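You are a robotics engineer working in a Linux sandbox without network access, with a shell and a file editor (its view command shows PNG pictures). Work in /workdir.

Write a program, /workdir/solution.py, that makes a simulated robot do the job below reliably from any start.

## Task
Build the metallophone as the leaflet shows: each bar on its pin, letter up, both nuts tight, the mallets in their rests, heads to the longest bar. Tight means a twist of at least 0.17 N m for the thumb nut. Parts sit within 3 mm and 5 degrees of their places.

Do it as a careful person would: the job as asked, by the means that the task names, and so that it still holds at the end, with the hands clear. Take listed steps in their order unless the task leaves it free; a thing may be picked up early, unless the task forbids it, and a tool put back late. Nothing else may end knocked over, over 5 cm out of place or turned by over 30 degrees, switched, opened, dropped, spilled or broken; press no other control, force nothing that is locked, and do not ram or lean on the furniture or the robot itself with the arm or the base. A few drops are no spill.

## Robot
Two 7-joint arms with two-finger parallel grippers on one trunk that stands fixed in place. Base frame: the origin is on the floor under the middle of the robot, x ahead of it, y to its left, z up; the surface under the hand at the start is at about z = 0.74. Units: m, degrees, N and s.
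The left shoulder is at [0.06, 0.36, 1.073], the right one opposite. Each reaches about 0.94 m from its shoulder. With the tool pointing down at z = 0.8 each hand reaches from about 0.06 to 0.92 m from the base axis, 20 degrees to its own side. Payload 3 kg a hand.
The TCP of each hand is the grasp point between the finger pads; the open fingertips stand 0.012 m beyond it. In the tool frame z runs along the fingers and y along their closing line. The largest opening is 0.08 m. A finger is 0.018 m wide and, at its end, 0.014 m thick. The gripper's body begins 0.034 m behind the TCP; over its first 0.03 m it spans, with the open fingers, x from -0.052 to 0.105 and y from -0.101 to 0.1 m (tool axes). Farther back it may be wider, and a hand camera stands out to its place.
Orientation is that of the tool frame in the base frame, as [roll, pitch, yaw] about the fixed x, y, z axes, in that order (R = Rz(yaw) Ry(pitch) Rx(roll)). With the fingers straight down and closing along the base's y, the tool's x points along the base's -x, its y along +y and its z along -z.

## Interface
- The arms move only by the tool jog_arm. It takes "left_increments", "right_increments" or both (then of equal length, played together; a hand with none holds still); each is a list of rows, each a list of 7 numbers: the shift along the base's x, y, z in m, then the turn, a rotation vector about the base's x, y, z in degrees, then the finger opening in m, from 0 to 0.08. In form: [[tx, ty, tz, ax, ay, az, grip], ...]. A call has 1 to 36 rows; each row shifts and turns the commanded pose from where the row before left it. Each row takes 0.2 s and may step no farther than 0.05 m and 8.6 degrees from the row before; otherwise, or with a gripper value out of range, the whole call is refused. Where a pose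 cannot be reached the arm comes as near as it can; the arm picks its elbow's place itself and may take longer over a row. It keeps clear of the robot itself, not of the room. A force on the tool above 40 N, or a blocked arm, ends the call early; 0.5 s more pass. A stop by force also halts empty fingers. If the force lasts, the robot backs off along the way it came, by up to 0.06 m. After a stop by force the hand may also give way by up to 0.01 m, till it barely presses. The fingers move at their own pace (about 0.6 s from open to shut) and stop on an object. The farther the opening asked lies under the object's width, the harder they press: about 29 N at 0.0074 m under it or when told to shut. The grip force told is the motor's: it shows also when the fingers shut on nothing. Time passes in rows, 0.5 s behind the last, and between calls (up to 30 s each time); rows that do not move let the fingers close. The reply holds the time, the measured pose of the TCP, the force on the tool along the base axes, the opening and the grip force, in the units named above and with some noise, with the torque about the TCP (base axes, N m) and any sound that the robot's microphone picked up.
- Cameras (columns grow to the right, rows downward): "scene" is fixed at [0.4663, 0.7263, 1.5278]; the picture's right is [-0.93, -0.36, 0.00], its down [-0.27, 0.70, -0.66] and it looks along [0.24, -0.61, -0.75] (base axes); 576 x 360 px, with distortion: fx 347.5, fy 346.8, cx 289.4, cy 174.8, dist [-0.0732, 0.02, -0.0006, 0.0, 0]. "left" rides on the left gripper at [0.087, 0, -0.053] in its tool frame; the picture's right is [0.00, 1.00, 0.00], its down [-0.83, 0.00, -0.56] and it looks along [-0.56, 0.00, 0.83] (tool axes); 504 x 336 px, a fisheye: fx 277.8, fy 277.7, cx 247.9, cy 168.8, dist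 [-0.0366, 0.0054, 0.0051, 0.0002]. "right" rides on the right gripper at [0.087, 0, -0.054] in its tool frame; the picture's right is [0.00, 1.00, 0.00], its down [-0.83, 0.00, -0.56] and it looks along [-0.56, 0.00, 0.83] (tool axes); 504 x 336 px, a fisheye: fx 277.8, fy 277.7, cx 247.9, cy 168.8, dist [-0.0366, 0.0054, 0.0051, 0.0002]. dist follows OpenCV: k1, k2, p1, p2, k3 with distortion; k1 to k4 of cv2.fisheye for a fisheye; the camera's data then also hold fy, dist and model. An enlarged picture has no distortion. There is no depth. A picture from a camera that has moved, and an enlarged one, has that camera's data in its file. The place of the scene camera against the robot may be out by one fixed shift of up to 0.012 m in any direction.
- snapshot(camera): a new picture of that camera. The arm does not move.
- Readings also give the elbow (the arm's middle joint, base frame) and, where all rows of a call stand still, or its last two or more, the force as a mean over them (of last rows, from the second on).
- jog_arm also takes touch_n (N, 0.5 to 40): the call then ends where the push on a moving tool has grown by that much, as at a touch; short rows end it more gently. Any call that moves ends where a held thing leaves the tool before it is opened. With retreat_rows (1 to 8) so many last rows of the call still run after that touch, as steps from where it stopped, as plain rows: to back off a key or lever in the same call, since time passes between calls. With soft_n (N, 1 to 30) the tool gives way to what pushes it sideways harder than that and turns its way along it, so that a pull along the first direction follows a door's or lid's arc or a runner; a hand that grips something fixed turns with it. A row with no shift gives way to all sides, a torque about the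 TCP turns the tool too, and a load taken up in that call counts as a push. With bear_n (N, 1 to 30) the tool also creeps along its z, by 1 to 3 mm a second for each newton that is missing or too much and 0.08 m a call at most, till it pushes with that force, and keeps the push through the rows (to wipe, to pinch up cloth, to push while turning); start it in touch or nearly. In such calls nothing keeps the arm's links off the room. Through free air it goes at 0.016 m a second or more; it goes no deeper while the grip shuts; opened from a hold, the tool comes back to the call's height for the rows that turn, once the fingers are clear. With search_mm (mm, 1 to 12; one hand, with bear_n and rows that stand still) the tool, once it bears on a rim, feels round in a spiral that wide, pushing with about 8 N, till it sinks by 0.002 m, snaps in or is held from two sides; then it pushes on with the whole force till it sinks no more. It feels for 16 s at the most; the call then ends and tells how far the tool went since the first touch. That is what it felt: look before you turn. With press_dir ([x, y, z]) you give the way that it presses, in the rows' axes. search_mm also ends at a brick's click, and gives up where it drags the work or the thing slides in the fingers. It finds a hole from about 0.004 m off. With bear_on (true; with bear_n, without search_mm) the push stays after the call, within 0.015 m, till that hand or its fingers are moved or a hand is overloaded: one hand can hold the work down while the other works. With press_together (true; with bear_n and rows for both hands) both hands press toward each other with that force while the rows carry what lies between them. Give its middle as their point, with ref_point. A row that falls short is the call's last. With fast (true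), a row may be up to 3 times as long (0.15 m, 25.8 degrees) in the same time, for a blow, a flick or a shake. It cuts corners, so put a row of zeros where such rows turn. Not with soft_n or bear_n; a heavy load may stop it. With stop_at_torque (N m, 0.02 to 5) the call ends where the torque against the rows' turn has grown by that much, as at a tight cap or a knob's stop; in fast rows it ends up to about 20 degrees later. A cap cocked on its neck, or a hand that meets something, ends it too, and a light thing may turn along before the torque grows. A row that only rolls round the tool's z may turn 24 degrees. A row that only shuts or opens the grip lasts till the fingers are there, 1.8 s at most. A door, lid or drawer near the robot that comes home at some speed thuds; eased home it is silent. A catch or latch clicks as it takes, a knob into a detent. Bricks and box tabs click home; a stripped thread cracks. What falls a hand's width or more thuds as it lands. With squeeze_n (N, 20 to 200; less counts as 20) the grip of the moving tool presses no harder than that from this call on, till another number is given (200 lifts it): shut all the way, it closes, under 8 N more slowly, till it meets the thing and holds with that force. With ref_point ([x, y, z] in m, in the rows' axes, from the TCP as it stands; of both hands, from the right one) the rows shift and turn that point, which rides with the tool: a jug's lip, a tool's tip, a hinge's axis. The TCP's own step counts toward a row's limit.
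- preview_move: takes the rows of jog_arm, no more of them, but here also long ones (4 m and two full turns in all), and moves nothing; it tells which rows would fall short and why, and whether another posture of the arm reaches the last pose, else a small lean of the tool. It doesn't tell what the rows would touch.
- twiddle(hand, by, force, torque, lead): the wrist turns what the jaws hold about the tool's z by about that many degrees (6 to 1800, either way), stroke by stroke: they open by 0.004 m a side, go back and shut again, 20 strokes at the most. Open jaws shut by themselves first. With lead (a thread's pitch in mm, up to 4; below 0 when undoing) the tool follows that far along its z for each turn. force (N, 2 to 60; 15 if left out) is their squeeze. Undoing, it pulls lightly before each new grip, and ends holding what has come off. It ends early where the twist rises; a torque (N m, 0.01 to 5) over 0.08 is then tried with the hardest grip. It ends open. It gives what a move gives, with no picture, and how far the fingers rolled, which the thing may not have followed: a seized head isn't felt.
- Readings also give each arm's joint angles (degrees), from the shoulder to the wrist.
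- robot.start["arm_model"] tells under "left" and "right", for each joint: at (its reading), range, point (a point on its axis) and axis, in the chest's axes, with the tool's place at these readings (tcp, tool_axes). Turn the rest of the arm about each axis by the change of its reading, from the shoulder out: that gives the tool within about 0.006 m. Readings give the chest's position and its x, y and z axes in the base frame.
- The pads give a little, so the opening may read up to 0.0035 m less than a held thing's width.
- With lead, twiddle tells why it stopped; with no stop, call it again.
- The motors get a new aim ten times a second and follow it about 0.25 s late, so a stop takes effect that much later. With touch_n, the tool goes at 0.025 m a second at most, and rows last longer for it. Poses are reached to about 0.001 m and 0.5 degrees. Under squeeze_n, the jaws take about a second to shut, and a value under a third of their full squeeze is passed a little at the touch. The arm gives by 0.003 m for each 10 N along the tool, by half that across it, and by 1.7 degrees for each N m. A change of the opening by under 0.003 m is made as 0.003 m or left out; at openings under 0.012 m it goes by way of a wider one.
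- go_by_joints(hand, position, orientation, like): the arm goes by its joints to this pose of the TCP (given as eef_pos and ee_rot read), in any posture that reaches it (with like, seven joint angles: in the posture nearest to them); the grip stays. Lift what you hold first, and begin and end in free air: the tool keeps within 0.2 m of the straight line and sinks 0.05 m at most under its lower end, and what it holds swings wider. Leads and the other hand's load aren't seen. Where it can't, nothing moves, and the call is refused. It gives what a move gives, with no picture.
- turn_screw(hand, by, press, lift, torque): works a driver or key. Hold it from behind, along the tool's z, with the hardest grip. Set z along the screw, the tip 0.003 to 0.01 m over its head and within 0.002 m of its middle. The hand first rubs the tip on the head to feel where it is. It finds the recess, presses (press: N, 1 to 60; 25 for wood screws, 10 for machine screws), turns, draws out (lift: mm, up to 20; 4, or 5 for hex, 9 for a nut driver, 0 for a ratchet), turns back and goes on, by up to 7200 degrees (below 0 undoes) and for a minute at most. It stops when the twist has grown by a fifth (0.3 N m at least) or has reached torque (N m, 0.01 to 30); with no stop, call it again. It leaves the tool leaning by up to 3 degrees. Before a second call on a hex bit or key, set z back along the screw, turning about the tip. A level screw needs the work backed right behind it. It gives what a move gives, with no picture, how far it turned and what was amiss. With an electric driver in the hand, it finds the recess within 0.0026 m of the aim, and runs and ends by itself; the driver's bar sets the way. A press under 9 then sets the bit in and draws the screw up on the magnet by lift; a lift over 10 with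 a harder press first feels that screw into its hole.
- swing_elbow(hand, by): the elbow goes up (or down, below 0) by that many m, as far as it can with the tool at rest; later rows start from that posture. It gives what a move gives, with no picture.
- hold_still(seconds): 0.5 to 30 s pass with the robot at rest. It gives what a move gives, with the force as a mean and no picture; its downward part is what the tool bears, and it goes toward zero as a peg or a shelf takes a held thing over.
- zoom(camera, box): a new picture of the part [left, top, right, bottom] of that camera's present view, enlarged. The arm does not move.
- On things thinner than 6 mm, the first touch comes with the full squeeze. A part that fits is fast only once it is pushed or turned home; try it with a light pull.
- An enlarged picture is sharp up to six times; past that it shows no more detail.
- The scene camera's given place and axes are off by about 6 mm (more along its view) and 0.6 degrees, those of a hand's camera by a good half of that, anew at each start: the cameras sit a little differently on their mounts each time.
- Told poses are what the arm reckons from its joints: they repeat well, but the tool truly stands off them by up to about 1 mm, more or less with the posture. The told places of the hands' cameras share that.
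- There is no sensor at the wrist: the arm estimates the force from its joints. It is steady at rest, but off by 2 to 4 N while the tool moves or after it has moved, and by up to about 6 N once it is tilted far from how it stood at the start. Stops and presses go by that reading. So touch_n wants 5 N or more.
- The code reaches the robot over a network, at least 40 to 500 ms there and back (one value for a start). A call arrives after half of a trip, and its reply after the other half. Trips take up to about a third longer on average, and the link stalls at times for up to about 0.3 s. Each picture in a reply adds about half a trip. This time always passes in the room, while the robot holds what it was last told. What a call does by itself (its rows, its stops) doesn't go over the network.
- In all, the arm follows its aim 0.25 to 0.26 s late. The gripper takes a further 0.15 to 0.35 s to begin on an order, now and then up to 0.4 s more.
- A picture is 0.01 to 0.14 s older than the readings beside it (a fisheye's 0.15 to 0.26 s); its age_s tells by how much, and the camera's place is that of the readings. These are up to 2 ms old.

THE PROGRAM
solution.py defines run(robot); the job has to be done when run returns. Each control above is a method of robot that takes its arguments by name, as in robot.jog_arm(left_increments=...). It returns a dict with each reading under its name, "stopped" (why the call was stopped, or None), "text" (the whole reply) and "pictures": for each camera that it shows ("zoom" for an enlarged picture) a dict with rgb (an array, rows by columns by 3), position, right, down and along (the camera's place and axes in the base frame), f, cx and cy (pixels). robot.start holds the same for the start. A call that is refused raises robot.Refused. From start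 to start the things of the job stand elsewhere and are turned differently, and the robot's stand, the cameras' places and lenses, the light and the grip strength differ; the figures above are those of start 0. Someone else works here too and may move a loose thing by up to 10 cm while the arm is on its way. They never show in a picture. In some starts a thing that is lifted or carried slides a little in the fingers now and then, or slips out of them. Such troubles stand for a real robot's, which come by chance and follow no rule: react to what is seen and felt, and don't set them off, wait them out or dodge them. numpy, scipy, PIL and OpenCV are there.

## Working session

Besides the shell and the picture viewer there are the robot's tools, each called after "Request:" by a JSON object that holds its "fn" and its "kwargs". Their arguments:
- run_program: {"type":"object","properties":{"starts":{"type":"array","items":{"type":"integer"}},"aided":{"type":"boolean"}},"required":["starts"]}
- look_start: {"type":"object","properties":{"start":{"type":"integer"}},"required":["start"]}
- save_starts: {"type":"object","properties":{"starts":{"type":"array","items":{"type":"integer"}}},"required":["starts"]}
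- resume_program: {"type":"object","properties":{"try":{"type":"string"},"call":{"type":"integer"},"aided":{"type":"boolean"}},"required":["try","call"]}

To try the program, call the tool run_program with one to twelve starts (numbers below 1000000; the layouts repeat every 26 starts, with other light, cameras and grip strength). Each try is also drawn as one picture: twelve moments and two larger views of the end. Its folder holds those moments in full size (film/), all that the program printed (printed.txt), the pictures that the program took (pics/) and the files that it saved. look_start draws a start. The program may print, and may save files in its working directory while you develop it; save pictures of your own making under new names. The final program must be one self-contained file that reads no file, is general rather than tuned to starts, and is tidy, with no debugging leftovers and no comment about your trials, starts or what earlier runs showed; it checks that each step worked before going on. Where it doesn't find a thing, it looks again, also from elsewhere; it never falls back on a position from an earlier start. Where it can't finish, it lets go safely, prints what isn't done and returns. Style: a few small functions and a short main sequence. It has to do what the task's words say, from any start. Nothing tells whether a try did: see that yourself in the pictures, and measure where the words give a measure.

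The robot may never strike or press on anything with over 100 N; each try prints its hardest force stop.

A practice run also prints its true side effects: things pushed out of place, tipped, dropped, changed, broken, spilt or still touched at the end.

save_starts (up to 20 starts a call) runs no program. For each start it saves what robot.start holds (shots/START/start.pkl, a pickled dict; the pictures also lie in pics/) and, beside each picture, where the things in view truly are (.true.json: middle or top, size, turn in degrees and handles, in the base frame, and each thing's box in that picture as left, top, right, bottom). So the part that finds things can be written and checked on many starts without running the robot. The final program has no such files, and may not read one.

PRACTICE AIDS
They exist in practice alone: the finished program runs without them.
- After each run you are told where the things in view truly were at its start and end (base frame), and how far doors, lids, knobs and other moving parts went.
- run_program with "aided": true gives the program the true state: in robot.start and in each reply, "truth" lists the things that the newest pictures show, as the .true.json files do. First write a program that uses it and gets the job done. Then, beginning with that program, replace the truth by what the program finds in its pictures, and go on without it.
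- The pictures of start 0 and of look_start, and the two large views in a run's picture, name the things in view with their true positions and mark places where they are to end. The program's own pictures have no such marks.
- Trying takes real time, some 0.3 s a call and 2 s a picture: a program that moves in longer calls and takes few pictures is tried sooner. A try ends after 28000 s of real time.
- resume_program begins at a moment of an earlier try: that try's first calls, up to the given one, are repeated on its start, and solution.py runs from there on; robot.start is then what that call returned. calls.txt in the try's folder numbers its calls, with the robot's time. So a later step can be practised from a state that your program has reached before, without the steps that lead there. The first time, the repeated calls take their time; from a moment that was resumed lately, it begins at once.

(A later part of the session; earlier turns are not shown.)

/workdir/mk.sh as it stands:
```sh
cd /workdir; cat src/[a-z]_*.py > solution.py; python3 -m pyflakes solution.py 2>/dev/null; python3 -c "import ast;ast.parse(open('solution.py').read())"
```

```bash
cd /workdir && cat src/d_view.py src/e_arm.py
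```

```text
# ---------------------------------------------------------------- pictures

# log(R/G), log(B/G) and log brightness
PAINTS = dict(red=(1.02, -0.12, 4.15), orange=(0.6, -0.74, 4.45), yellow=(0.19, -1.12, 4.55), green=(-0.59, -0.65, 4.3),
              teal=(-0.83, -0.05, 4.45), blue=(-0.3, 0.52, 4.3), purple=(0.47, 0.65, 4.5), white=(0.05, -0.08, 5.0),
              wood=(0.4, -0.53, 4.4), felt=(0.82, -0.04, 4.0), walnut=(0.29, -0.22, 3.75), birch=(0.13, -0.26, 4.8),
              brass=(0.27, -1.08, 4.25), black=(0.05, 0.0, 3.2), grey=(0.0, 0.01, 4.1))
GLOSS = dict(brass=[(0.03, -0.75, 5.25), (0.0, -0.04, 5.7)], walnut=[(0.19, -0.13, 3.85)])    # where they mirror the light


class Camera:
    """What is learnt about a camera: how it sits on its mount against the place that is told, and its colour cast."""

    def __init__(self):
        self.mount, self.cast = np.eye(4), np.zeros(3)

    def balance(self, views):
        """Shifts the cast till the table, the frame and the trays in the views have their known colours."""
        tints = np.vstack([view.tints[:220:4, 100:400:4].reshape(-1, 3) for view in views])
        for _ in range(12):
            weights = {paint: likeness(tints - self.cast, PAINTS[paint]) ** 3 for paint in ("birch", "wood", "grey")}
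            self.cast = np.mean([w @ (tints - PAINTS[paint]) / w.sum() for paint, w in weights.items()], 0)


def likeness(tints, paint):
    """How much each tint looks like the paint (0 to 1); hue counts most, as gloss pales a colour."""
    u, v, _ = paint
    du, dv, light = np.moveaxis(tints - paint, -1, 0)
    depth = np.hypot(u, v)
    paler = (du * u + dv * v) / depth / max(0.085, 0.35 * depth)
    hue = (du * v - dv * u) / depth / max(0.085, 0.17 * depth)
    return (1 / (1 + paler ** 2 + hue ** 2 + (light / 0.6) ** 2)).astype(np.float32)


def told_pose(picture):
    T = pose(picture["position"])
    T[:3, :3] = Rotation.from_matrix(np.array([picture["right"], picture["down"], picture["along"]]).T).as_matrix()
    return T


def project(lens, T, points):
    q = (points - T[:3, 3]) @ T[:3, :3]
    if lens.get("model") == "fisheye":
        side = np.hypot(q[..., 0], q[..., 1]) + 1e-12
        angle = np.arctan2(side, q[..., 2])
        scale = angle * np.polyval([*lens["dist"][::-1], 1], angle ** 2) / side
    else:
        scale = 1 / np.maximum(q[..., 2], 1e-6)
    return q[..., :2] * scale[..., None] * (lens["f"], lens.get("fy", lens["f"])) + (lens["cx"], lens["cy"])


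class View:
    """One picture, with the boxes of the hand that stand in it."""

    def __init__(self, picture, camera, hand=()):
        self.lens, self.camera, self.hand, self.told = picture, camera, list(hand), told_pose(picture)
        self.rgb = cv2.GaussianBlur(picture["rgb"].astype(np.float32), (0, 0), 0.7)
        r, g, b = np.moveaxis(np.log(cv2.GaussianBlur(self.rgb, (0, 0), 0.8) + 4), 2, 0)
        self.tints, self.likenesses = np.dstack([r - g, b - g, (r + g + b) / 3]), {}

    @property
    def pose(self):
        return self.told @ self.camera.mount

    @property
    def eye(self):
        return self.pose[:3, 3]

    def pixels(self, points):
        return project(self.lens, self.pose, points)

    def shows(self, points, border=3):
        uv = self.pixels(points)
        return np.all((uv > border) & (uv < np.array(self.rgb.shape[1::-1]) - 1 - border), -1)

    def read(self, image, points):
        """The image's values at a two-dimensional array of points."""
        uv = self.pixels(points).astype(np.float32)
        return cv2.remap(image, uv[..., 0], uv[..., 1], cv2.INTER_LINEAR, borderMode=cv2.BORDER_REPLICATE)

    def likeness(self, paint):
        if paint not in self.likenesses:
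            looks = [PAINTS[paint]] + GLOSS.get(paint, [])
            self.likenesses[paint] = np.max([likeness(self.tints - self.camera.cast, look) for look in looks], 0)
        return self.likenesses[paint]


def find_edges(view, model, T, reach, hiders=()):
    """Looks across each of the model's edges for the nearest strong step in colour; from afar, for its paint's end.

    Gives the edge points, their outward directions, how far out the step lies, how clear it is
    (0 to 1) and the size of a pixel there.
    """
    place, out, paint, outline = model.edges(T, view, hiders)
    by_paint = reach > 2 * MM
    keep = outline & np.isin(paint, list(PAINTS)) if by_paint else slice(None)
    place, out, paint = place[keep], out[keep], paint[keep]
    if not len(place):
        return place, out, np.zeros(0), np.zeros(0), np.zeros(0)
    pixel = 1e-5 / np.linalg.norm(view.pixels(place + 1e-5 * out) - view.pixels(place), axis=1)
    span = np.maximum(reach, 1.5 * pixel)
    count = int(np.clip(np.median(span / pixel) * 2, 4, 24))
    ticks = np.arange(-count - 1, count + 2) / count
    across = place[:, None] + (ticks * span[:, None])[..., None] * out[:, None]
    lever = (np.maximum(pixel * (1 + by_paint), span / count)[:, None] * out)[:, None]
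    along = (np.cross(out, unit(place - view.eye)) * 1.5 * pixel[:, None])[:, None]

    def fall(image, rows=slice(None)):
        return sum(view.read(image, (across + k * along - lever)[rows])
                   - view.read(image, (across + k * along + lever)[rows]) for k in range(-2, 3)) / 5

    if by_paint:
        strength = np.zeros(across.shape[:2])
        for name in set(paint):
            strength[paint == name] = 70 * np.maximum(fall(view.likeness(name), paint == name), 0)
    else:
        strength = np.linalg.norm(fall(view.rgb), axis=2)
    before, here, after = strength[:, :-2], strength[:, 1:-1], strength[:, 2:]
    merit = np.where((here >= before) & (here >= after), here / (here + 25) * np.exp(-ticks[1:-1] ** 2), 0)
    best = np.arange(len(place)), merit.argmax(1)
    bend = np.minimum(before[best] - 2 * here[best] + after[best], -1e-6)
    offset = (ticks[1:-1][best[1]] + np.clip((before[best] - after[best]) / bend / 2, -1, 1) / count) * span
    grain = 10 if by_paint else 3.5 + view.read(view.rgb, place[None])[0].mean(1) / 20
    clear = np.where(merit[best] > 0, here[best] ** 2 / (here[best] ** 2 + grain ** 2), 0)
    return place, out, offset, clear, pixel


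def leverage(T, place, out):
    """How far each edge point moves outward for a small shift or turn of T in its own axes."""
    return np.hstack([out @ T[:3, :3], np.cross(place - T[:3, 3], out) @ T[:3, :3]])


def fit(items, views, reach, hiders=(), camera=None):
    """Fits the poses of items (model, guess, spread) to the views, and with them the mount of `camera`.

    The guesses may be out by `reach` (mm).
    """
    guesses = [guess for _, guess, _ in items] + ([camera.mount] if camera else [])
    firmness = np.concatenate([s for _, _, s in items] + ([spread(5, 0.5)] if camera else [])) ** -2
    poses = guesses
    for reach in [reach * MM] + [r * MM for r in (14, 9, 6, 4, 3, 2, 1.4, 0.9, 0.6) if r <= reach]:
        rows, offsets, weights, scatter = [], [], [], []
        for view in views:
            for i, (model, _, _) in enumerate(items):
                place, out, offset, clear, pixel = find_edges(view, model, poses[i], reach, hiders)
                row = np.zeros((len(place), len(firmness)))
                row[:, 6 * i:6 * i + 6] = leverage(poses[i], place, out)
                if camera:
                    row[:, -6:] = -leverage(view.pose, place, out)
                rows.append(row)
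                offsets.append(offset)
                weights.append(clear / (0.2 * MM + reach / 3 + pixel) ** 2)
                scatter.append(np.maximum(reach / 4, pixel / 2))
        rows, offsets, weights, scatter = map(np.concatenate, (rows, offsets, weights, scatter))
        back = np.concatenate([gap(T, guess) for T, guess in zip(poses, guesses)])
        step = np.zeros(len(firmness))
        for slack in (4, 2, 1, 1, 1):
            weighted = rows.T * weights / (1 + ((offsets - rows @ step) / scatter / slack) ** 2) ** 2
            step = np.linalg.solve(weighted @ rows + np.diag(firmness), weighted @ offsets + firmness * back)
        poses = [T @ twist(s) for T, s in zip(poses, step.reshape(-1, 6))]
        if camera:
            camera.mount = poses[-1]
    return poses[:len(items)]


def support(model, T, views, hiders=()):
    """The share of the model's visible edges that the views bear out; its ends count as much as its sides."""
    found = [find_edges(view, model, T, 1.5 * MM, hiders)[1:] for view in views]
    out, offset, clear, pixel = map(np.concatenate, zip(*found))
    if len(pixel) < 15:
        return 0.0
    weight = 1 / (0.2 * MM + pixel) / np.mean(1 / (0.2 * MM + pixel))
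    borne = weight * (np.abs(offset) < 0.25 * MM + 0.6 * pixel) * np.clip(3 * clear - 0.5, 0, 1)
    ends = np.abs(out @ T[:3, 0]) > np.abs(out @ T[:3, 1])
    return (borne.mean() + min((borne[k].sum() + 3 * borne.mean()) / (weight[k].sum() + 3) for k in (ends, ~ends))) / 2


def plan(views, paint, cells):
    """How much each of a grid of points looks like the paint, mostly as seen from above it."""
    total, weight = 0.0, 1e-4
    for view in views:
        clear = view.shows(cells) & ~hidden(cells.reshape(-1, 3), view.eye, view.hand, 0.0).reshape(cells.shape[:2])
        steep = clear * unit(view.eye - cells)[..., 2] ** 8
        total, weight = total + steep * view.read(view.likeness(paint), cells), weight + steep
    return (total / weight).astype(np.float32)


def search(model, views, low, high, z, yaws, count, cell=2.5 * MM):
    """The level poses at height z, between the corners low and high, where the model's paint shows best."""
    pad = int(np.linalg.norm(model.rows[:, :2], axis=1).max() / cell) + 12
    nx, ny = ((np.array(high) - low) / cell).astype(int)
    grid = np.dstack([*np.mgrid[-pad:nx + pad, -pad:ny + pad] * cell, np.zeros((nx + 2 * pad, ny + 2 * pad))])
    scores = np.ones((len(yaws), nx, ny), np.float32)
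    for paint, level, weight, sides in model.patches:
        layer = plan(views, paint, grid + (*low, z + level))
        for score, yaw in zip(scores, yaws):
            contrast = []
            for side in sides:
                steps = np.round(apply(pose(yaw=yaw), side)[..., :2] / cell).astype(int) + pad
                inside, outside = (sum(layer[i:i + nx, j:j + ny] for i, j in spots) / len(spots) for spots in steps)
                contrast.append(inside - outside)
            blend = 0.35 * np.min(contrast[:2], 0) + 0.5 * np.min(contrast, 0) + 0.15 * np.mean(contrast, 0)
            score *= (np.maximum(blend, 0) + 0.02) ** weight
    best, turn, found = scores.max(0), scores.argmax(0), []
    for _ in range(count):
        i, j = np.unravel_index(best.argmax(), best.shape)
        found.append((best[i, j], pose((low[0] + i * cell, low[1] + j * cell, z), yaws[turn[i, j]])))
        best[max(i - 12, 0):i + 13, max(j - 12, 0):j + 13] = -1
    return found


# ---------------------------------------------------------------- the arms

FLIP = pose(roll=180)   # from the tool's axes to the hand's: x toward the camera, z away from the fingertips
WIDE = 0.08
TRAVEL = TABLE + 0.13   # the height of the TCP on its way
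TWIST = 0.26            # N m; what the nuts are tightened to, with room for the error of the reading


def hand_boxes(T, opening):
    """Fingers, body and camera of a hand at T."""
    m = Model()
    for side in (-1, 1):
        m.solid((0, side * (opening / MM / 2 + 7), -2), (18, 14, 20))
        m.solid((0, side * (opening / MM / 2 + 14), 21), (22, 26, 26))
    m.solid((0, 0, 66), (66, 204, 64))
    m.solid((-35, 0, 72), (34, 40, 56))
    m.solid((85, 0, 66), (56, 60, 64))
    return m.solids(T)


class Arm:
    def __init__(self, robot, side):
        self.robot, self.side, self.sign = robot, side, 1 if side == "left" else -1
        self.shoulder = np.array([0.06, 0.36 * self.sign, robot.start["chest position"][2]])
        self.home = pose((0.66, 0.55 * self.sign, 1.02), 180)
        self.note(robot.start)
        self.aim, self.opening, self.camera = self.at, WIDE, Camera()
        self.lens = robot.start["pictures"][side]
        self.lens_place = inv(self.at) @ told_pose(self.lens)

    def note(self, reply):
        roll, pitch, yaw = reply[self.side + "_ee_rot"]
        self.at = pose(reply[self.side + "_eef_pos"], yaw, pitch, roll) @ FLIP
        self.width, self.twist = reply[self.side + "_width"], reply[self.side + "_torque"][2]
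        self.joints = reply[self.side + "_joint angles"]
        self.force = np.array(reply[self.side + "_contact_force"])  #dev
        return reply

    def easy_yaw(self, T):
        """The hand's yaw at T that leaves the wrist's joint in the middle of its range."""
        out = T[:3, 3] - self.shoulder
        return np.degrees(np.arctan2(out[1], out[0])) + 180 - 45 * self.sign

    def heading(self, T):
        """The hand's yaw, counted so that the wrist's joint never passes its stop; and how far that joint is turned."""
        middle = self.easy_yaw(T)
        turn = wrap(np.degrees(np.arctan2(-T[0, 1], T[1, 1])) - middle)
        return middle + turn, abs(turn)

    def reaches(self, T):
        flange = T[:3, 3] + 0.207 * T[:3, 2] - self.shoulder
        up = flange @ T[:3, 2]
        out = np.linalg.norm(flange - up * T[:3, 2]) - 0.088
        return 0.25 < np.hypot(out, up) < 0.708 and self.heading(T)[1] < 156

    def jog(self, poses, **options):
        """Runs through the poses, a row for each; tells whether nothing stopped the hand.

        The robot takes steps only, so `aim` keeps count of them and is drawn toward the readings.
        """
        for first in range(0, len(poses), 36):
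            rows = []
            for T in poses[first:first + 36]:
                shift = np.round(T[:3, 3] - self.aim[:3, 3], 4)
                turn = Rotation.from_matrix(T[:3, :3] @ self.aim[:3, :3].T).as_rotvec(degrees=True)
                rows.append([*map(float, shift), *map(float, turn), float(self.opening)])
                self.aim = pose(self.aim[:3, 3] + shift - T[:3, 3]) @ T
            reply = self.note(self.robot.jog_arm(**{self.side + "_increments": rows}, **options))
            if reply["stopped"] or "out of reach" in reply["text"]:
                self.aim = self.at
                return False
            self.aim = self.aim @ twist(gap(self.aim, self.at) / 4)
        return True

    def move(self, goal, step=0.035, **options):
        """Straight to the goal, easing in and out, in steps of at most `step`."""
        ends = (self.aim, goal)
        yaws = [self.heading(T)[0] for T in ends]
        leans = [gap(pose(T[:3, 3], yaw), T)[3:] for T, yaw in zip(ends, yaws)]
        way, turn = goal[:3, 3] - self.aim[:3, 3], yaws[1] - yaws[0]
        angle = abs(turn) + np.degrees(np.linalg.norm(leans[1] - leans[0]))
        count = int(1.3 * max(np.linalg.norm(way) / step, angle / 8)) + 1
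        even = np.arange(1, count + 1) / count
        poses = [pose(self.aim[:3, 3] + s * way, yaws[0] + s * turn) @ twist(np.r_[0, 0, 0, leans[0] + s * (leans[1] - leans[0])])
                 for s in even - 0.3 * np.sin(2 * np.pi * even) / (2 * np.pi)]
        return self.jog(poses + [goal], **options)

    def feel(self, goal, step=0.003):
        """Slowly to the goal; stops at a touch."""
        return self.move(goal, step, touch_n=8)

    def stir(self, goal, radius):
        """Down to the goal along a tight spiral, which shakes a hole off any ledge that it meets."""
        count = int(8 * (self.aim[2, 3] - goal[2, 3]) / 0.0015) + 8
        steps = np.arange(1, count + 1)
        radii = radius * np.minimum(np.minimum(steps, count - steps) / 6, 1)
        shifts = np.c_[radii * np.cos(steps * np.pi / 4), radii * np.sin(steps * np.pi / 4),
                       (self.aim[2, 3] - goal[2, 3]) * (1 - steps / count)]
        return self.jog([pose(shift) @ goal for shift in shifts], touch_n=16)

    def travel(self, goal, height=TRAVEL):
        """Up, across and down to the goal."""
        if np.linalg.norm(gap(self.aim, goal) / spread(25, 8)) > 1:
            for T in (self.aim, goal):
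                if T[2, 3] < height - 0.005 and not self.move(raised(T, height - T[2, 3])):
                    return False
        return self.move(goal)

    def park(self):
        if np.linalg.norm((self.aim - self.home)[:3, 3]) > 0.02:
            self.travel(self.home)

    def unwind(self):
        """Takes up the first posture again once the upper arm has crept round, which would bring the shoulder to its stop."""
        if abs(self.joints[2]) > 55:
            log("UNWIND", self.side, self.joints)  #dev
            self.park()
            with suppress(self.robot.Refused):
                self.note(self.robot.go_by_joints(hand=self.side, position=self.home[:3, 3].tolist(), orientation=[180, 0, 180],
                                                  like=self.robot.start[self.side + "_joint angles"]))
                self.aim = self.at

    def grip(self, opening):
        self.opening = float(np.clip(opening, 0, WIDE))
        self.jog([self.aim])

    def twiddle(self, degrees):
        """Runs a nut down, and ends open; tells whether the twist stopped it."""
        reply = self.note(self.robot.twiddle(hand=self.side, by=degrees, lead=1.0, torque=TWIST))
        self.aim, self.opening = self.at, self.width
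        return bool(reply["stopped"])

    def look(self, point=None, size=0.0, wide=True):
        """A whole picture, and an enlarged one that is about `size` across at the point."""
        hand = hand_boxes(self.at, self.width)[:5]
        pictures = [self.robot.snapshot(camera=self.side)["pictures"][self.side]] if wide else []
        if point is not None:
            T = self.at @ self.lens_place
            half = np.clip(self.lens["f"] * size / 2 / np.linalg.norm(point - T[:3, 3]), 42, 150)
            middle = np.clip(project(self.lens, T, point), half, np.array(self.lens["rgb"].shape[1::-1]) - half)
            box = [int(v) for v in (*(middle - half), *(middle + half))]
            pictures.append(self.robot.zoom(camera=self.side, box=box)["pictures"]["zoom"])
        return [View(picture, self.camera, hand) for picture in pictures]
```

```bash
cd /workdir && cat src/f_find.py
```

```text
# ---------------------------------------------------------------- finding things

LOOSE = spread(8, (3, 3, 5))                    # how far a lying part may be from its guess
LEVEL = spread((5, 5, 1), (0.03, 0.03, 2))      # the frame stands flat on the table
CLOSE = spread((1, 1, 0.1), (0.03, 0.03, 0.15))  # for the last bit of a fit
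HELD = [spread((0.5, 0.5, 3), (0.5, 1, 0.5)), spread((2, 1, 6), (1, 4, 1)), spread((8, 2, 8), (3, 12, 3))]
LIFTS = (0, 22, 44)                             # mm; a lost part may lie on a tray, on the frame or on the bars


class Mishap(Exception):
    """A step went wrong in a way that another attempt may mend; `lost` has to be looked for first."""

    def __init__(self, reason, lost=None):
        super().__init__(reason)
        self.lost = lost


class Unfinished(Exception):
    """A step can't be done."""


class Bench:
    """The arms, the frame and the parts."""

    def __init__(self, robot):
        self.arms = [Arm(robot, "left"), Arm(robot, "right")]
        self.frame, self.parts = Part("frame", draw_frame(), 14, (22,), (0, -19, 19)), list_parts()
        self.rail, self.bars, self.strip = self.parts[0], self.parts[1:9], self.parts[9]
        self.nuts, self.mallets, self.surroundings = self.parts[10:12], self.parts[12:], []

    def use(self, arm):
        """Gets an arm with an empty hand ready, and sends the other one out of its way."""
        for other in self.arms:
            if other is not arm:
                other.park()
        arm.unwind()
        return arm

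    def model(self, part):
        """The frame's own edges are faint, so it is drawn with all that sits on it."""
        if part is not self.frame:
            return part.model
        whole = draw_frame()
        for other in self.parts:
            if other.seated:
                whole.join(other.model, other.seat)
        return whole

    def solids(self, but=None):
        things = [p for p in [self.frame] + self.parts if p is not but and p.pose is not None]
        return [box for p in things for box in p.model.solids(p.pose)]

    def note(self, part, T):
        """Takes down a part's pose; what sits on the frame goes with it."""
        if part is self.frame and part.pose is not None:
            for other in self.parts:
                if other.seated:
                    other.pose = T @ inv(part.pose) @ other.pose
        part.pose = T


def best_fit(model, starts, views, hiders):
    """The fit that the views bear out best, and its support, from starts (guess, slack, reach); the first have a small lead."""
    fits = [fit([(model, guess, slack)], views, reach, hiders)[0] for guess, slack, reach in starts]
    supports = np.array([support(model, T, views, hiders) for T in fits])
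    best = np.argmax(supports - 0.06 * np.linspace(0, 1, len(fits)))
    return fits[best], supports[best]


def measure(bench, part, views, reaches=(2, 4, 9), slacks=(LOOSE,) * 3):
    """Fits the part to the views, where it may be out by one of `reaches`; tells whether they show it."""
    hiders = bench.solids(but=part)
    if part is bench.frame:
        guess = pose((*part.pose[:2, 3], TABLE), yaw_of(part.pose))
        loose = [box for p in bench.parts if p.pose is not None and not p.seated for box in p.model.solids(p.pose)]
        T, sure = best_fit(bench.model(part), [(guess, LEVEL, reach) for reach in reaches], views, loose)
        T = fit([(part.model, T, CLOSE)], views, 1.4, hiders)[0]
    else:
        T, sure = best_fit(part.model, [(part.pose, *start) for start in zip(slacks, reaches)], views, hiders)
    dbg_fit(part, views, T, part.pose, sure, hiders)  #dev
    if sure > part.sure:
        bench.note(part, T)
    return sure > part.sure


def find_stud(bench, nut, views):
    """The nut's seat by the tip of its stud."""
    seat = bench.frame.pose @ nut.seat
    starts = [(seat @ pose_mm(x, y), spread((1.5, 1.5, 0.05), 0.01), 1.4) for x, y in product((0, -1.7, 1.7, -3.4, 3.4), repeat=2)]
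    T, sure = best_fit(draw_stud(), starts, views, nut.model.solids(nut.pose))
    log("stud", round(sure, 2), gap(seat, T)[:3] * 1000, T)  #dev
    return T if sure > 0.6 else seat


def lettering(bar, T, view):
    """How far the colours where the bar's letter belongs stand out from those of its plain middle."""
    end = -BARS[bar.name.split()[0]] / 2
    letter, plain = (view.read(view.rgb, apply(T, np.dstack([*np.mgrid[x - 5:x + 5, -6:7], np.full((10, 13), 6)]) * MM))
                     for x in (end + 15, end + 42))
    return np.linalg.norm(letter - np.median(plain, (0, 1)), axis=2).mean() / np.linalg.norm(np.median(plain, (0, 1)))


def candidates(bench, part, views, low=(0.5, -0.65), high=(1.0, 0.78), lifts=(0,)):
    """Where the part may lie in the views, about one of `lifts` (mm) higher than on a tray: (merit, pose), the best first."""
    yaws = np.arange(0, 360 if part.kind == "mallet" else 180, {"nut": 180, "bar": 4}.get(part.kind, 1.5))
    heights = [TABLE] if part is bench.frame else TABLE + (np.array(lifts) + {"nut": 5, "mallet": 16}.get(part.kind, 11)) * MM
    slack = LEVEL * (2, 2, 3, 1, 1, 2) if part is bench.frame else spread((10, 10, 5), (2, 2, 5)) * len(lifts)
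    twins = [p.pose for p in bench.parts if p.name == part.name and p is not part and p.pose is not None]
    model, found = bench.model(part), []
    for score, guess in [hit for z in heights for hit in search(model, views, low, high, z, yaws, 8) if hit[0] > 0.08]:
        view = max(views, key=lambda v: v.shows(guess[:3, 3], 30) + unit(v.eye - guess[:3, 3])[2])
        for turn in (0, 180) if part is bench.frame else (0,):
            T = fit([(model, guess @ pose(yaw=turn), slack)], [view], 9)[0]
            merit = support(model, T, [view]) + min(score, 0.4)
            if part.kind == "bar":
                T = max((T, T @ pose(yaw=180)), key=lambda way: lettering(part, way, view))
            if all(np.linalg.norm((T - twin)[:3, 3]) > 0.018 for twin in twins):
                found.append((merit, T))
    return sorted(found, key=lambda hit: -hit[0])


def recognise(bench, part, views, **where):
    """Searches the views for the part; tells whether they show it."""
    merit, T = (candidates(bench, part, views, **where) + [(0, None)])[0]
    log("recognise", part.name, round(merit, 2), T, dbg_err(part, T) if merit else "")  #dev
    if merit > part.sure + 0.15:
        bench.note(part, T)
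    return merit > part.sure + 0.15


def overview(bench, x=0.63):
    """Pictures of the whole table from above."""
    views = []
    for arm, ys in zip(bench.arms, ((0.48, 0.26, 0.05), (-0.36, -0.14))):
        bench.use(arm).grip(WIDE)
        for y in ys:
            arm.travel(pose((x, y, TABLE + 0.29), 180))
            views += arm.look()
    return views


def calibrate(bench, arm):
    """Learns how the hand's camera sits, from close looks at the nearest bars from four sides."""
    bars = [p for p in bench.bars if p.pose is not None]
    bars = sorted(bars, key=lambda p: np.linalg.norm(p.pose[:3, 3] - arm.shoulder))[:4]
    if not bars:
        return False
    middle, views = pose(bars[0].pose[:3, 3]), []
    straight = arm.heading(middle)[0] - wrap(arm.heading(middle)[0] - 180 + 45 * arm.sign)
    for turn, lean in ((-120, 0), (-40, -22), (60, 0), (130, -22)):
        bench.use(arm).travel(middle @ pose(yaw=straight + turn, pitch=lean) @ pose_mm(z=110))
        views += arm.look(middle[:3, 3], 0.15)
    for reach in (9, 2):
        poses = fit([(p.model, settled(p.pose), spread(8, (0.2, 0.2, 3))) for p in bars], views, reach, camera=arm.camera)
        for bar, T in zip(bars, poses):
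            bar.pose = T
    log("calibrate", arm.side, (gap(np.eye(4), arm.camera.mount) / spread(1, 1)).round(2), [round(support(bars[0].model, bars[0].pose, [v]), 2) for v in views], *[p.pose for p in bars])  #dev
    return all(support(bars[0].model, bars[0].pose, [view]) > bars[0].sure for view in views[::2])


def survey(bench):
    """Calibrates both cameras and finds everything; the room beside the far ends of the trays counts as taken."""
    todo = list(bench.arms)
    for _ in range(3):
        views = overview(bench)
        for arm in bench.arms:
            arm.camera.balance([view for view in views if view.camera is arm.camera])
        for bar in bench.bars:
            recognise(bench, bar, views)
        todo = [arm for arm in todo if not calibrate(bench, arm)]
        if not todo:
            break
    else:
        raise Unfinished("the cameras could not be calibrated")
    for part in [bench.frame] + bench.parts:
        recognise(bench, part, views)
    for a, b in (bench.nuts, bench.mallets):
        if a.pose is not None and b.pose is not None and a.pose[1, 3] < b.pose[1, 3]:
            a.pose, b.pose = b.pose, a.pose
    ys = [part.pose[1, 3] for part in bench.parts if part.pose is not None]
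    bench.surroundings = [(pose((1.3, y, TABLE)), np.array([0.49, 0.5, 0.15])) for y in (min(ys) - 0.535, max(ys) + 0.535)]


def look_at(bench, arm, point, height=0.1, size=0.12):
    """Takes pictures of a point from the nearest place that shows it well."""
    places = [pose((*point[:2], max(point[2] + height, TRAVEL)), yaw) @ pose_mm(back)
              for yaw in range(0, 360, 15) for back in np.array((0, 40, 80, 130)) + (height - 0.1) * 500]
    options = [(np.linalg.norm((T[:3, 3] - point)[:2]) * 3000 + abs(a.heading(T)[0] - a.heading(a.aim)[0]) + 300 * (a is not arm), i, a)
               for i, T in enumerate(places) for a in bench.arms if a.reaches(T)]
    if not options:
        return []
    _, i, arm = min(options, key=lambda option: option[0])
    bench.use(arm).opening = WIDE
    arm.travel(places[i])
    return arm.look(point, size)


def look_round(bench, arm, part, T):
    """Searches for the part round T, from above; tells whether it is there."""
    views = look_at(bench, arm, np.r_[T[:2, 3], TABLE], 0.26, 0.3)
    return bool(views) and recognise(bench, part, views[:1], low=T[:2, 3] - 0.14, high=T[:2, 3] + 0.14, lifts=LIFTS)


def locate(bench, arm, part):
    """Looks for a part that isn't where it was: round that place first, then all over the table."""
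    if part.pose is not None and look_round(bench, arm, part, part.pose):
        return
    for x in (0.63, 0.72, 0.55):
        if any(look_round(bench, arm, part, T) for _, T in candidates(bench, part, overview(bench, x), lifts=LIFTS)[:3]):
            return
    raise Unfinished(f"the {part.name} is nowhere to be seen")


def inspect(bench, arm, part):
    """Looks closely where a part has come to lie."""
    for _ in range(4):
        views = [view for x in (0, *part.sights) for view in look_at(bench, arm, apply(part.pose, (x * MM, 0, 0)))]
        if views and part is not bench.frame:
            measure(bench, bench.frame, views)
        if views and measure(bench, part, views):
            return
        locate(bench, arm, part)
    raise Unfinished(f"the {part.name} can't be made out")
```

```bash
cd /workdir && cat src/g_job.py src/z_dev.py
```

```text
# ---------------------------------------------------------------- choosing a grasp

PLAY = 0.0055   # how much wider than a part the fingers come down, and open to let go
LONG = ("rail", "strip")    # these go over both studs
DROPS = dict(nut=0.0058, mallet=0.004)  # how far over its seat a nut's thread takes, and a rest's notch takes over


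def crowding(T, opening, boxes):
    """How many points of a hand at T lie inside the boxes."""
    points = []
    for box, half in hand_boxes(T, opening):
        grid = np.meshgrid(*[np.linspace(-h, h, 2 + int(h / 0.004)) for h in half[:2]], [-half[2], 0.003 - half[2], 0])
        points.append(apply(box, np.stack(grid, -1).reshape(-1, 3)))
    points = np.vstack(points)
    return sum(np.all(np.abs(apply(inv(box), points)) < half, 1).sum() for box, half in boxes
               if np.linalg.norm(box[:3, 3] - T[:3, 3]) < np.linalg.norm(half) + 0.15)


def lowest_release(part, T, boxes):
    """How far over T the hand has to stay for its fingers to clear the boxes, shut and open."""
    for drop in np.linspace(0.013, 0, 27):
        if any(crowding(raised(T, drop - 0.001), part.width + more, boxes) for more in (0, PLAY)):
            break
    return drop


def grasps(part):
    """Ways to hold the part, as (cost, the hand's pose in the part's axes)."""
    line = pose_mm(0, WALL_Y, yaw=WALL_YAW) if part.kind == "frame" else np.eye(4)
    turns, leans = (part.turns, (0,)) if part.kind == "nut" else ((0, 180), (0, 12, 22, 30, -12, -22))
    for (i, x), (j, tips), turn, lean in product(enumerate(part.holds), enumerate(part.tips), turns, leans):
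        z = tips + 12 * np.cos(np.radians(lean)) + 7 * abs(np.sin(np.radians(lean)))
        cost = 14 * i + (abs(x) - part.holds[0]) ** 2 / 60 + 50 * j + max(lean, -1.5 * lean)
        cost += 60 * (part.kind in ("bar", "mallet") and turn != 0)     # the camera is to see the hole, or the head
        yield cost, line @ pose_mm(x, 0, z, yaw=turn, pitch=-lean)


def choose(bench, part, goals, failed=()):
    """The best (arm, grasp, goal) among the goals (cost, pose); hand poses that have failed come last."""
    here, options = settled(part.pose), []
    for arm, (cost, grasp) in product(bench.arms, grasps(part)):
        start = here @ grasp
        if arm.reaches(start) and arm.reaches(raised(start, 0.06)):
            cost += 100 * sum(np.linalg.norm(gap(start, T) / spread(8, 20)) < 1 for T in failed)
            cost += 30 * abs(start[1, 1]) * (part.kind == "nut")        # along a tray there is more room than across it
            for extra, goal in goals:
                if arm.reaches(goal @ grasp):
                    (a, wrist_a), (b, wrist_b) = arm.heading(start), arm.heading(goal @ grasp)
                    options.append((cost + extra + abs(a - b) / 20 + max(wrist_a, wrist_b) / 50, arm, grasp, goal))
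    if not options:
        raise Unfinished(f"the {part.name} is out of reach")
    floor = np.clip(here[2, 3] - 0.004 * (part.kind == "mallet"), TABLE - 0.002, TABLE + 0.0055)
    boxes = bench.solids(but=part) + bench.surroundings + [(pose((0.8, 0, floor - 0.5)), np.array([1, 1, 0.5]))]
    best = (np.inf,)
    for cost, arm, grasp, goal in sorted(options, key=lambda option: option[0]):
        if cost >= best[0]:
            break
        hits = crowding(here @ grasp, part.width + PLAY, boxes) + crowding(raised(goal @ grasp, 0.0125), part.width, boxes)
        best = min(best, (cost + 150 * np.log1p(hits), arm, grasp, goal), key=lambda option: option[0])
    log("choose", part.name, round(best[0]), best[1].side, best[2], best[3], best[1].joints)  #dev
    return best[1:]


# ---------------------------------------------------------------- handling a part

def focus(part, T, hand):
    """Where to look closely: at the part, between the fingers and the camera."""
    return T[:3, 3] if part.kind == "nut" else apply(hand, (0.04, 0, hand[:3, 2] @ (T - hand)[:3, 3]))


def pick(bench, arm, part, grasp):
    """Looks at the part while coming down and grips it; gives its pose in the hand."""
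    views = [view for x in part.sights for view in look_at(bench, arm, apply(part.pose, (x * MM, 0, 0)), size=0.08)]
    bench.use(arm)
    for height, arm.opening, reaches in ((0.07, WIDE, (6, 20)), (0.028, part.width + 0.03, (2, 6))):
        hand = settled(part.pose) @ grasp
        arm.travel(raised(hand, height))
        latest = arm.look(focus(part, part.pose, hand), 0.12)
        views += latest
        if not (measure(bench, part, views, reaches)
                and support(part.model, part.pose, latest, bench.solids(but=part)) > part.sure - 0.1):
            raise Mishap("it isn't where it was", part)
    hand = settled(part.pose) @ grasp
    arm.grip(part.width + PLAY)
    arm.feel(hand, 0.005)
    if arm.at[2, 3] > hand[2, 3] + 0.001:
        log("blocked", (gap(hand, arm.at) / spread(1, 1)).round(1), arm.force)  #dev
        if (inv(settled(part.pose)) @ arm.at)[2, 3] > (part.tips[-1] + 14) * MM:
            raise Mishap("the fingers met something", part)
        arm.move(raised(hand, arm.at[2, 3] + 0.001 - hand[2, 3]))
    arm.grip(0)
    log("gripped", arm.width, inv(arm.at) @ part.pose, (gap(hand, arm.at) / spread(1, 1)).round(1), arm.force)  #dev
    check_grip(arm, part)
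    held, planned = inv(arm.at) @ part.pose, inv(grasp)
    return pose((held - planned)[:3, 3] * (1, 0, 1)) @ planned


def check_grip(arm, part):
    if abs(arm.width - part.width) > 0.004:
        raise Mishap("it isn't in the fingers", part)


def check_hold(bench, arm, part, held):
    """Looks at the held part; gives its pose in the hand and the pictures."""
    check_grip(arm, part)
    part.pose = arm.at @ held
    views = arm.look(focus(part, part.pose, arm.at), 0.12)
    if not measure(bench, part, views, (2, 6, 14), HELD):
        raise Mishap("it has moved in the fingers", part)
    log("held", inv(arm.at) @ part.pose)  #dev
    return inv(arm.at) @ part.pose, views


def anchor(bench, part, views):
    """The frame's pose as far as this part goes: bars go by the pin rail, and nuts by their stud."""
    if not measure(bench, bench.frame, views):
        raise Mishap("the frame isn't where it was", bench.frame)
    frame, rail = bench.frame.pose, bench.rail
    if part.kind == "bar" and measure(bench, rail, views, [1.4], [CLOSE]):
        return rail.pose @ inv(rail.seat)
    if part.kind == "nut":
        return find_stud(bench, part, views) @ inv(part.seat)
    return frame


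def miss(part, goal):
    """How far off, sideways, the part would come down where it matters."""
    xs = {"rail": (-STUD_X, STUD_X), "strip": (-STUD_X, STUD_X), "mallet": (-50, 85), "nut": (0,)}.get(part.kind, (0, 35))
    points = np.outer(xs, (MM, 0, 0))
    return np.linalg.norm((apply(part.pose, points) - apply(goal, points))[:, :2], axis=1).max()


def carry(arm, part, goal):
    arm.move(raised(arm.aim, 0.02), 0.01)
    check_grip(arm, part)
    if not arm.travel(goal):
        raise Mishap("the hand didn't get there", part)


def line_up(bench, arm, part, held, place):
    """Brings the held part over its seat by eye; gives its pose in the hand and the seat's pose."""
    for attempt in range(5):
        held, views = check_hold(bench, arm, part, held)
        goal = anchor(bench, part, views) @ place
        log("align", round(miss(part, goal) * 1000, 2), (gap(goal, part.pose) / spread(1, 1)).round(2))  #dev
        if attempt and miss(part, goal) < (0.6 + 0.15 * attempt) * MM:
            break
        if attempt:
            arm.move(raised(arm.aim, 0.006))
        arm.move(raised(goal @ inv(held), part.hover))
    return held, goal


def insert(bench, arm, part, held, place):
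    """Lowers the held part onto its seat, or as near over it as the fingers can go."""
    for attempt in range(4):
        held, goal = line_up(bench, arm, part, held, place)
        hand = goal @ inv(held)
        drop = max(DROPS.get(part.kind, 0), lowest_release(part, hand, bench.solids(but=part)))
        if part.kind in LONG:
            arm.stir(raised(hand, 0.07 - place[2, 3]), (2 + 0.7 * attempt) * MM)
        if part.kind not in LONG or arm.at[2, 3] < hand[2, 3] + 0.073 - place[2, 3]:
            arm.feel(raised(hand, drop))
        after, _ = check_hold(bench, arm, part, held)
        log("lowered", round(drop * 1000, 1), (gap(goal, part.pose) / spread(1, 1)).round(2), arm.force)  #dev
        if part.pose[2, 3] < goal[2, 3] + drop + 0.003 and tilt_of(inv(held) @ after) < 3:
            return
        held = after
        arm.move(raised(hand, part.hover + 0.012), 0.005)
    raise Mishap("it won't go onto its seat", part)


def set_down(arm, part, hand):
    """Lowers the held part till it stands, with the hand at about this pose."""
    arm.travel(raised(hand, 0.02))
    arm.feel(hand)
    let_go(arm, part)


def let_go(arm, part):
    arm.grip(part.width + PLAY)
    arm.move(raised(arm.aim, 0.035), 0.01)


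def in_place(bench, part):
    """Whether the part lies on its seat; if so it goes with the frame from now on."""
    seat = bench.frame.pose @ part.seat
    part.pose = min((part.pose @ pose(yaw=turn) for turn in part.turns), key=lambda T: np.linalg.norm(gap(seat, T)[3:]))
    off = gap(seat, part.pose) / spread(1, 1)
    log("offset", part.name, off.round(2))  #dev
    angle = np.abs(off[3:5] if part.kind == "nut" else off[4:]).max()
    aside, above = dict(mallet=(1.8, 3), nut=(5, 8), strip=(5, 6)).get(part.kind, (5, 4))   # on pins and studs, a miss is a gross one
    part.seated = np.hypot(*off[:2]) < aside and -7 < off[2] < above and angle < 4
    return part.seated


def recover(bench, arm, part, origin, mishap):
    """Puts back what the hand still holds, and looks for what has gone astray."""
    log("MISHAP", part.name, mishap)  #dev
    if arm.opening == 0 and arm.width > 0.003:
        part.pose = origin[0]
        arm.move(raised(arm.aim, 0.02), 0.01)
        set_down(arm, part, origin[1])
    else:
        arm.move(raised(arm.aim, 0.04), 0.01)
    if mishap.lost:
        locate(bench, arm, mishap.lost)


# ---------------------------------------------------------------- the job

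def bring_frame_near(bench):
    """Sets the frame between the trays, studs to the back, where both hands reach it."""
    frame = bench.frame
    if frame.pose is None:
        locate(bench, bench.arms[0], frame)
    ys = np.array([p.pose[1, 3] for p in bench.bars if p.pose is not None])
    goal = pose((0.68, (ys[ys > frame.pose[1, 3]].min() + ys[ys < frame.pose[1, 3]].max()) / 2, TABLE), -90)
    for _ in range(5):
        if np.linalg.norm(gap(goal, frame.pose) / spread(12, 4)) < 1:
            return
        arm, grasp, _ = choose(bench, frame, [(0, goal)])
        origin = frame.pose, frame.pose @ grasp
        try:
            hand = goal @ inv(pick(bench, arm, frame, grasp))
            arm.move(raised(arm.aim, 0.032), 0.01)
            check_grip(arm, frame)
            arm.move(raised(hand, 0.032), 0.02)
            check_grip(arm, frame)
            arm.move(hand, 0.004, touch_n=16)
            let_go(arm, frame)
            frame.pose = goal
            inspect(bench, arm, frame)
        except Mishap as mishap:
            recover(bench, arm, frame, origin, mishap)


def install(bench, part):
    """Brings a part onto its seat, by way of its rest where it has to change hands."""
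    failed = []
    for _ in range(10):
        if part.pose is None:
            locate(bench, bench.arms[0], part)
        frame = bench.frame.pose
        places = [(0, part.seat)] + [(45, part.rest)] * int(np.linalg.norm((frame @ part.rest - part.pose)[:2, 3]) > 0.03)
        arm, grasp, goal = choose(bench, part, [(cost, frame @ T @ pose(yaw=turn)) for cost, T in places for turn in part.turns], failed)
        place, origin = inv(frame) @ goal, (part.pose, settled(part.pose) @ grasp)
        try:
            held = pick(bench, arm, part, grasp)
            origin = part.pose, arm.at
            if np.allclose(place[:3, 3], part.seat[:3, 3]):
                carry(arm, part, raised(goal @ inv(held), part.hover + (0.04 if part.kind in LONG else 0.014)))
                insert(bench, arm, part, held, place)
                if part.kind == "nut":
                    arm.twiddle(900)
                let_go(arm, part)
            else:
                carry(arm, part, raised(goal @ inv(held), 0.03))
                set_down(arm, part, goal @ inv(check_hold(bench, arm, part, held)[0]))
            part.pose = bench.frame.pose @ place
            inspect(bench, arm, part)
            if in_place(bench, part):
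                return
        except Mishap as mishap:
            failed.append(origin[1])
            recover(bench, arm, part, origin, mishap)
    raise Unfinished(f"the {part.name} isn't in its place")


def stands_twist(arm):
    """Turns the nut on by small steps in the hardest grip, till the readings show it tight or its corners force the fingers apart."""
    arm.grip(0)
    twists, widths = [0.0] * 4, []
    for _ in range(24):
        arm.jog([arm.aim @ pose(yaw=-2)])
        twists.append(arm.twist)
        widths.append(arm.width)
        if np.mean(twists[-4:]) > TWIST or arm.width > min(widths) + 0.0007:
            log("twists", twists[4:], [round(w * 1000, 1) for w in widths])  #dev
            return True
    log("twists", twists[4:], [round(w * 1000, 1) for w in widths])  #dev
    return False


def tighten(bench, nut):
    """Runs a nut that is on its thread down onto the strip; one that doesn't look quite down has to stand the twist twice."""
    stood = 0
    for _ in range(6):
        arm = min(bench.arms, key=lambda a: np.linalg.norm(a.shoulder - nut.pose[:3, 3]))
        bench.use(arm).opening = nut.width + 2 * PLAY
        hand = pose((*nut.pose[:2, 3], (bench.frame.pose @ nut.seat)[2, 3] + 0.018), arm.easy_yaw(nut.pose) + 20)
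        arm.travel(raised(hand, 0.02))
        arm.feel(hand)
        if not arm.twiddle(1080):
            arm.move(raised(hand, -0.002))
            arm.twiddle(900)
        arm.move(raised(hand, -0.002))
        stood = stood + 1 if stands_twist(arm) else 0
        let_go(arm, nut)
        inspect(bench, arm, nut)
        if not in_place(bench, nut):
            install(bench, nut)
        elif stood > (gap(bench.frame.pose @ nut.seat, nut.pose)[2] > 0.002):
            return
    raise Unfinished("a thumb nut isn't tight")


def fit_all(bench, parts):
    """Installs the parts in their order, and looks them over again, as one may have upset another."""
    for _ in range(3):
        for part in parts:
            if not part.seated:
                install(bench, part)
        for part in parts[:-1]:
            inspect(bench, bench.arms[0], part)
            in_place(bench, part)
        if all(part.seated for part in parts):
            return
    raise Unfinished("parts keep coming out of place")


def clear_hands(bench):
    for arm in bench.arms:
        if arm.opening == 0:
            arm.feel(raised(arm.aim, TABLE + 0.012 - arm.aim[2, 3]))
            arm.grip(arm.width + PLAY)
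            arm.move(raised(arm.aim, 0.035), 0.01)
        arm.park()


def run(robot):
    bench = Bench(robot)
    try:
        survey(bench)
        bring_frame_near(bench)
        install(bench, bench.rail)
        fit_all(bench, bench.bars)
        install(bench, bench.strip)
        for nut in bench.nuts:
            install(bench, nut)
            tighten(bench, nut)
        fit_all(bench, bench.mallets)
        print("The metallophone is built.")
    except (Unfinished, robot.Refused) as reason:
        print(f"Not done: {reason}. Not in place:", ", ".join(part.name for part in bench.parts if not part.seated) or "nothing")
    clear_hands(bench)


import os, pickle, time
_D = dict(t=0, n=0, k=0, truth=[], t0=time.time())
def _fmt(a):
    if isinstance(a, np.ndarray) and a.shape == (4, 4):
        e = Rotation.from_matrix(a[:3, :3]).as_euler("xyz", degrees=True)
        return "[%.1f %.1f %.1f|%.1f %.1f %.1f]" % (*(a[:3, 3] * 1000), *e)
    if isinstance(a, np.ndarray): return "(" + " ".join("%g" % round(float(v), 2) for v in a.ravel()) + ")"
    if isinstance(a, list): return "[" + " ".join(map(_fmt, a)) + "]"
    return str(a)
def log(*a):
    with open("log.txt", "a") as f: f.write("%d t%.0f " % (_D["n"], _D["t"]) + " ".join(map(_fmt, a)) + "\n")
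def dbg_err(part, T):
    c = apply(T, (0, 0, dict(bar=3, frame=44.5, rail=16.5, strip=5, nut=6.5, mallet=0)[part.kind] * MM))
    near = [t for t in _D["truth"] if part.kind in t["name"] and "tray" not in t["name"] and (part.kind != "bar" or part.name.split()[0] in t["name"])]
    if not near: return ""
    t = min(near, key=lambda t: np.linalg.norm(c - t["centre"]))
    return "err " + _fmt(((c - t["centre"]) * 1000).round(1)) + " tilt %s" % t.get("tilt")
def dbg_fit(part, views, T, guess, sure, hiders):
    _D["k"] += 1
    log("  fit#%d" % _D["k"], part.name, round(sure, 2), T, "d", (gap(guess, T) / spread(1, 1)).round(1), dbg_err(part, T))
    ims = []
    for v in views[-2:]:
        im = np.ascontiguousarray(v.lens["rgb"][..., ::-1]).copy()
        pl, out, off, cl, px = find_edges(v, part.model, T, 0.0015, hiders)
        for p, o, c, x in zip(v.pixels(pl), off, cl, px):
            cv2.circle(im, tuple(int(q) for q in np.round(p * 16)), 12, (0, 255, 0) if abs(o) < 2.5e-4 + .6 * x and c > .3 else (255, 0, 255), -1, cv2.LINE_AA, 4)
        ims.append(cv2.copyMakeBorder(im, 0, max(0, 504 - im.shape[0]), 0, max(0, 504 - im.shape[1]), 0)[:504, :504])
    cv2.imwrite("fit%03d.jpg" % _D["k"], np.hstack(ims))
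    if _D["truth"]:
        pickle.dump(dict(name=part.name, T=T, guess=guess, hiders=hiders, truth=_D["truth"], views=[({**v.lens, "rgb": cv2.imencode(".png", v.lens["rgb"])[1]}, v.camera.mount, v.camera.cast, v.hand) for v in views]), open("fit%03d.pkl" % _D["k"], "wb"))
class _Spy:
    def __init__(s, r): s.r = r; s.start = r.start; s.Refused = r.Refused
    def __getattr__(s, name):
        def call(**k):
            out = getattr(s.r, name)(**k); _D["n"] += 1; _D["t"] = out.get("time_s", _D["t"])
            if name == "snapshot" and out.get("truth"): _D["truth"] = out["truth"]
            if out.get("stopped"): log("STOP", name, out["stopped"][:90 if "as much as was asked" in out["stopped"] else 300])
            rest = [l for l in out.get("text", "").split("\n") if not l.startswith(("chest", "left_", "right_", "time_s", "left joints", "right joints", "stopped", "truth")) and l.strip()]
            if rest and name not in ("snapshot", "zoom"): log("TEXT", name, " / ".join(rest)[:500])
            return out
        return call
def dbg_checkpoint(bench, **more):
    state = dict(n=_D["n"], k=_D["k"], more=more, surroundings=bench.surroundings, parts=[(p.pose, p.seated) for p in [bench.frame] + bench.parts],
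                 arms=[{**{k: v for k, v in vars(a).items() if k not in ("robot", "camera")}, "cam": vars(a.camera)} for a in bench.arms])
    pickle.dump(state, open("ck%d.pkl" % _D["n"], "wb")); log("CHECKPOINT", _D["n"])
def dbg_restore(robot, path):
    import types
    state = pickle.load(open(path, "rb"))
    bench = _Bench(types.SimpleNamespace(start=pickle.load(open("/workdir/shots/0/start.pkl", "rb"))))
    for a, d in zip(bench.arms, state["arms"]):
        vars(a.camera).update(d.pop("cam")); vars(a).update(d); a.robot = _Spy(robot)
    for p, (p.pose, p.seated) in zip([bench.frame] + bench.parts, state["parts"]): pass
    bench.surroundings = state["surroundings"]; _D.update(n=state["n"], k=state["k"], more=state["more"])
    return bench
_Bench, _run, _install = Bench, run, install
def install(bench, part):
    if part.seated and "RESUME" in globals(): return
    log("=====", part.name); dbg_checkpoint(bench); _install(bench, part)
_tighten = tighten
def tighten(bench, nut):
    if "RESUME" in globals() and any(p.seated for p in bench.parts[bench.parts.index(nut) + 1:]): return
    _tighten(bench, nut)
_fit_all = fit_all
def fit_all(bench, parts):
    if "RESUME" in globals() and all(p.seated for p in parts): return
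    _fit_all(bench, parts)
def run(robot):
    global Bench, survey, bring_frame_near
    if "RESUME" in globals():
        Bench = lambda r: dbg_restore(r, RESUME); survey = bring_frame_near = lambda b: None
    else: Bench = lambda r: _Bench(_Spy(r))
    _run(robot); log("END real", round(time.time() - _D["t0"]))
```

```bash
cd /workdir && cat ed.py res.sh summ.sh stats.py; ls; ls runs 2>/dev/null | tail; grep -h "twists" */log.txt 2>/dev/null | tail -3
```

```text
def sub(f,a,b):
    f='/workdir/src/'+f; s=open(f).read(); assert s.count(a)==1,(f,a,s.count(a)); open(f,'w').write(s.replace(a,b))
# usage: sh res.sh run ck  -> solution.py that resumes from that checkpoint
cd /workdir; sh mk.sh; echo "RESUME='$(ls -d /workdir/runs/$1_* /workdir/runs/$1 2>/dev/null | head -1)/ck$2.pkl'" >> solution.py; [ -n "$3" ] && cat $3 >> solution.py; true
# usage: sh summ.sh RUN  -> the notable lines of each log
for d in /workdir/runs/$1_*; do echo "## $(basename $d) $(tail -1 $d/log.txt | cut -c1-60) | $(tail -1 $d/printed.txt | cut -c1-100)"; grep -E "MISHAP|left the tool|sound|thud|crack|click|above 40|blocked arm|fell short|falls short" $d/log.txt | cut -c1-150 | head -${2:-12}; done
import re,sys,glob,numpy as np,collections
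for d in sorted(sum((glob.glob(f'runs/{r}_*') for r in sys.argv[1:]),[])):
    side=None; H=collections.defaultdict(list); E=collections.defaultdict(list); print('##',d)
    for l in open(d+'/log.txt'):
        if ' calibrate ' in l: print('  ',l.split(' calibrate ')[1].split(']')[0]+']')
        m=re.search(r'choose .* (left|right) \[',l)
        if m: side=m[1]
        m=re.search(r' held \[(\S+) (\S+) (\S+)\|(\S+) (\S+) (\S+)\]',l)
        if m: H[side].append((float(m[2]),(float(m[6])+15)%30-15))
        m=re.search(r'fit#\d+ (.*?) (\d\.\d+) .*err \((\S+) (\S+) (\S+)\)',l)
        if m and 'bar' in m[1] and float(m[2])>.5: E[side].append([float(m[i]) for i in (3,4,5)])
    for s in H: print('  ',s,'held y/yaw',np.median(H[s],0).round(2),np.std(H[s],0).round(2),'bar err',np.median(E[s],0).round(1) if E[s] else '',np.std(E[s],0).round(1) if E[s] else '')
cal0.py
cal1.py
cal2.py
col0.py
dev.py
dims.py
dims2.py
ed.py
exp.sh
lib0.py
mk.sh
mont.py
pics
probe.py
refit.py
res.sh
runs
shots
show.py
solution.py
src
start0
stats.py
summ.sh
t1.py
t_asm.py
t_choose.py
t_edges.py
t_find.py
t_fit.py
t_frame.py
t_plan.py
t_rec.py
t_search.py
t_stud.py
t_sup.py
tmp
truth.py
vis0.py
025_start0
025_start13
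025_start17
025_start5
026_start13
027_start0
027_start13
027_start3
027_start5
028_start5
```

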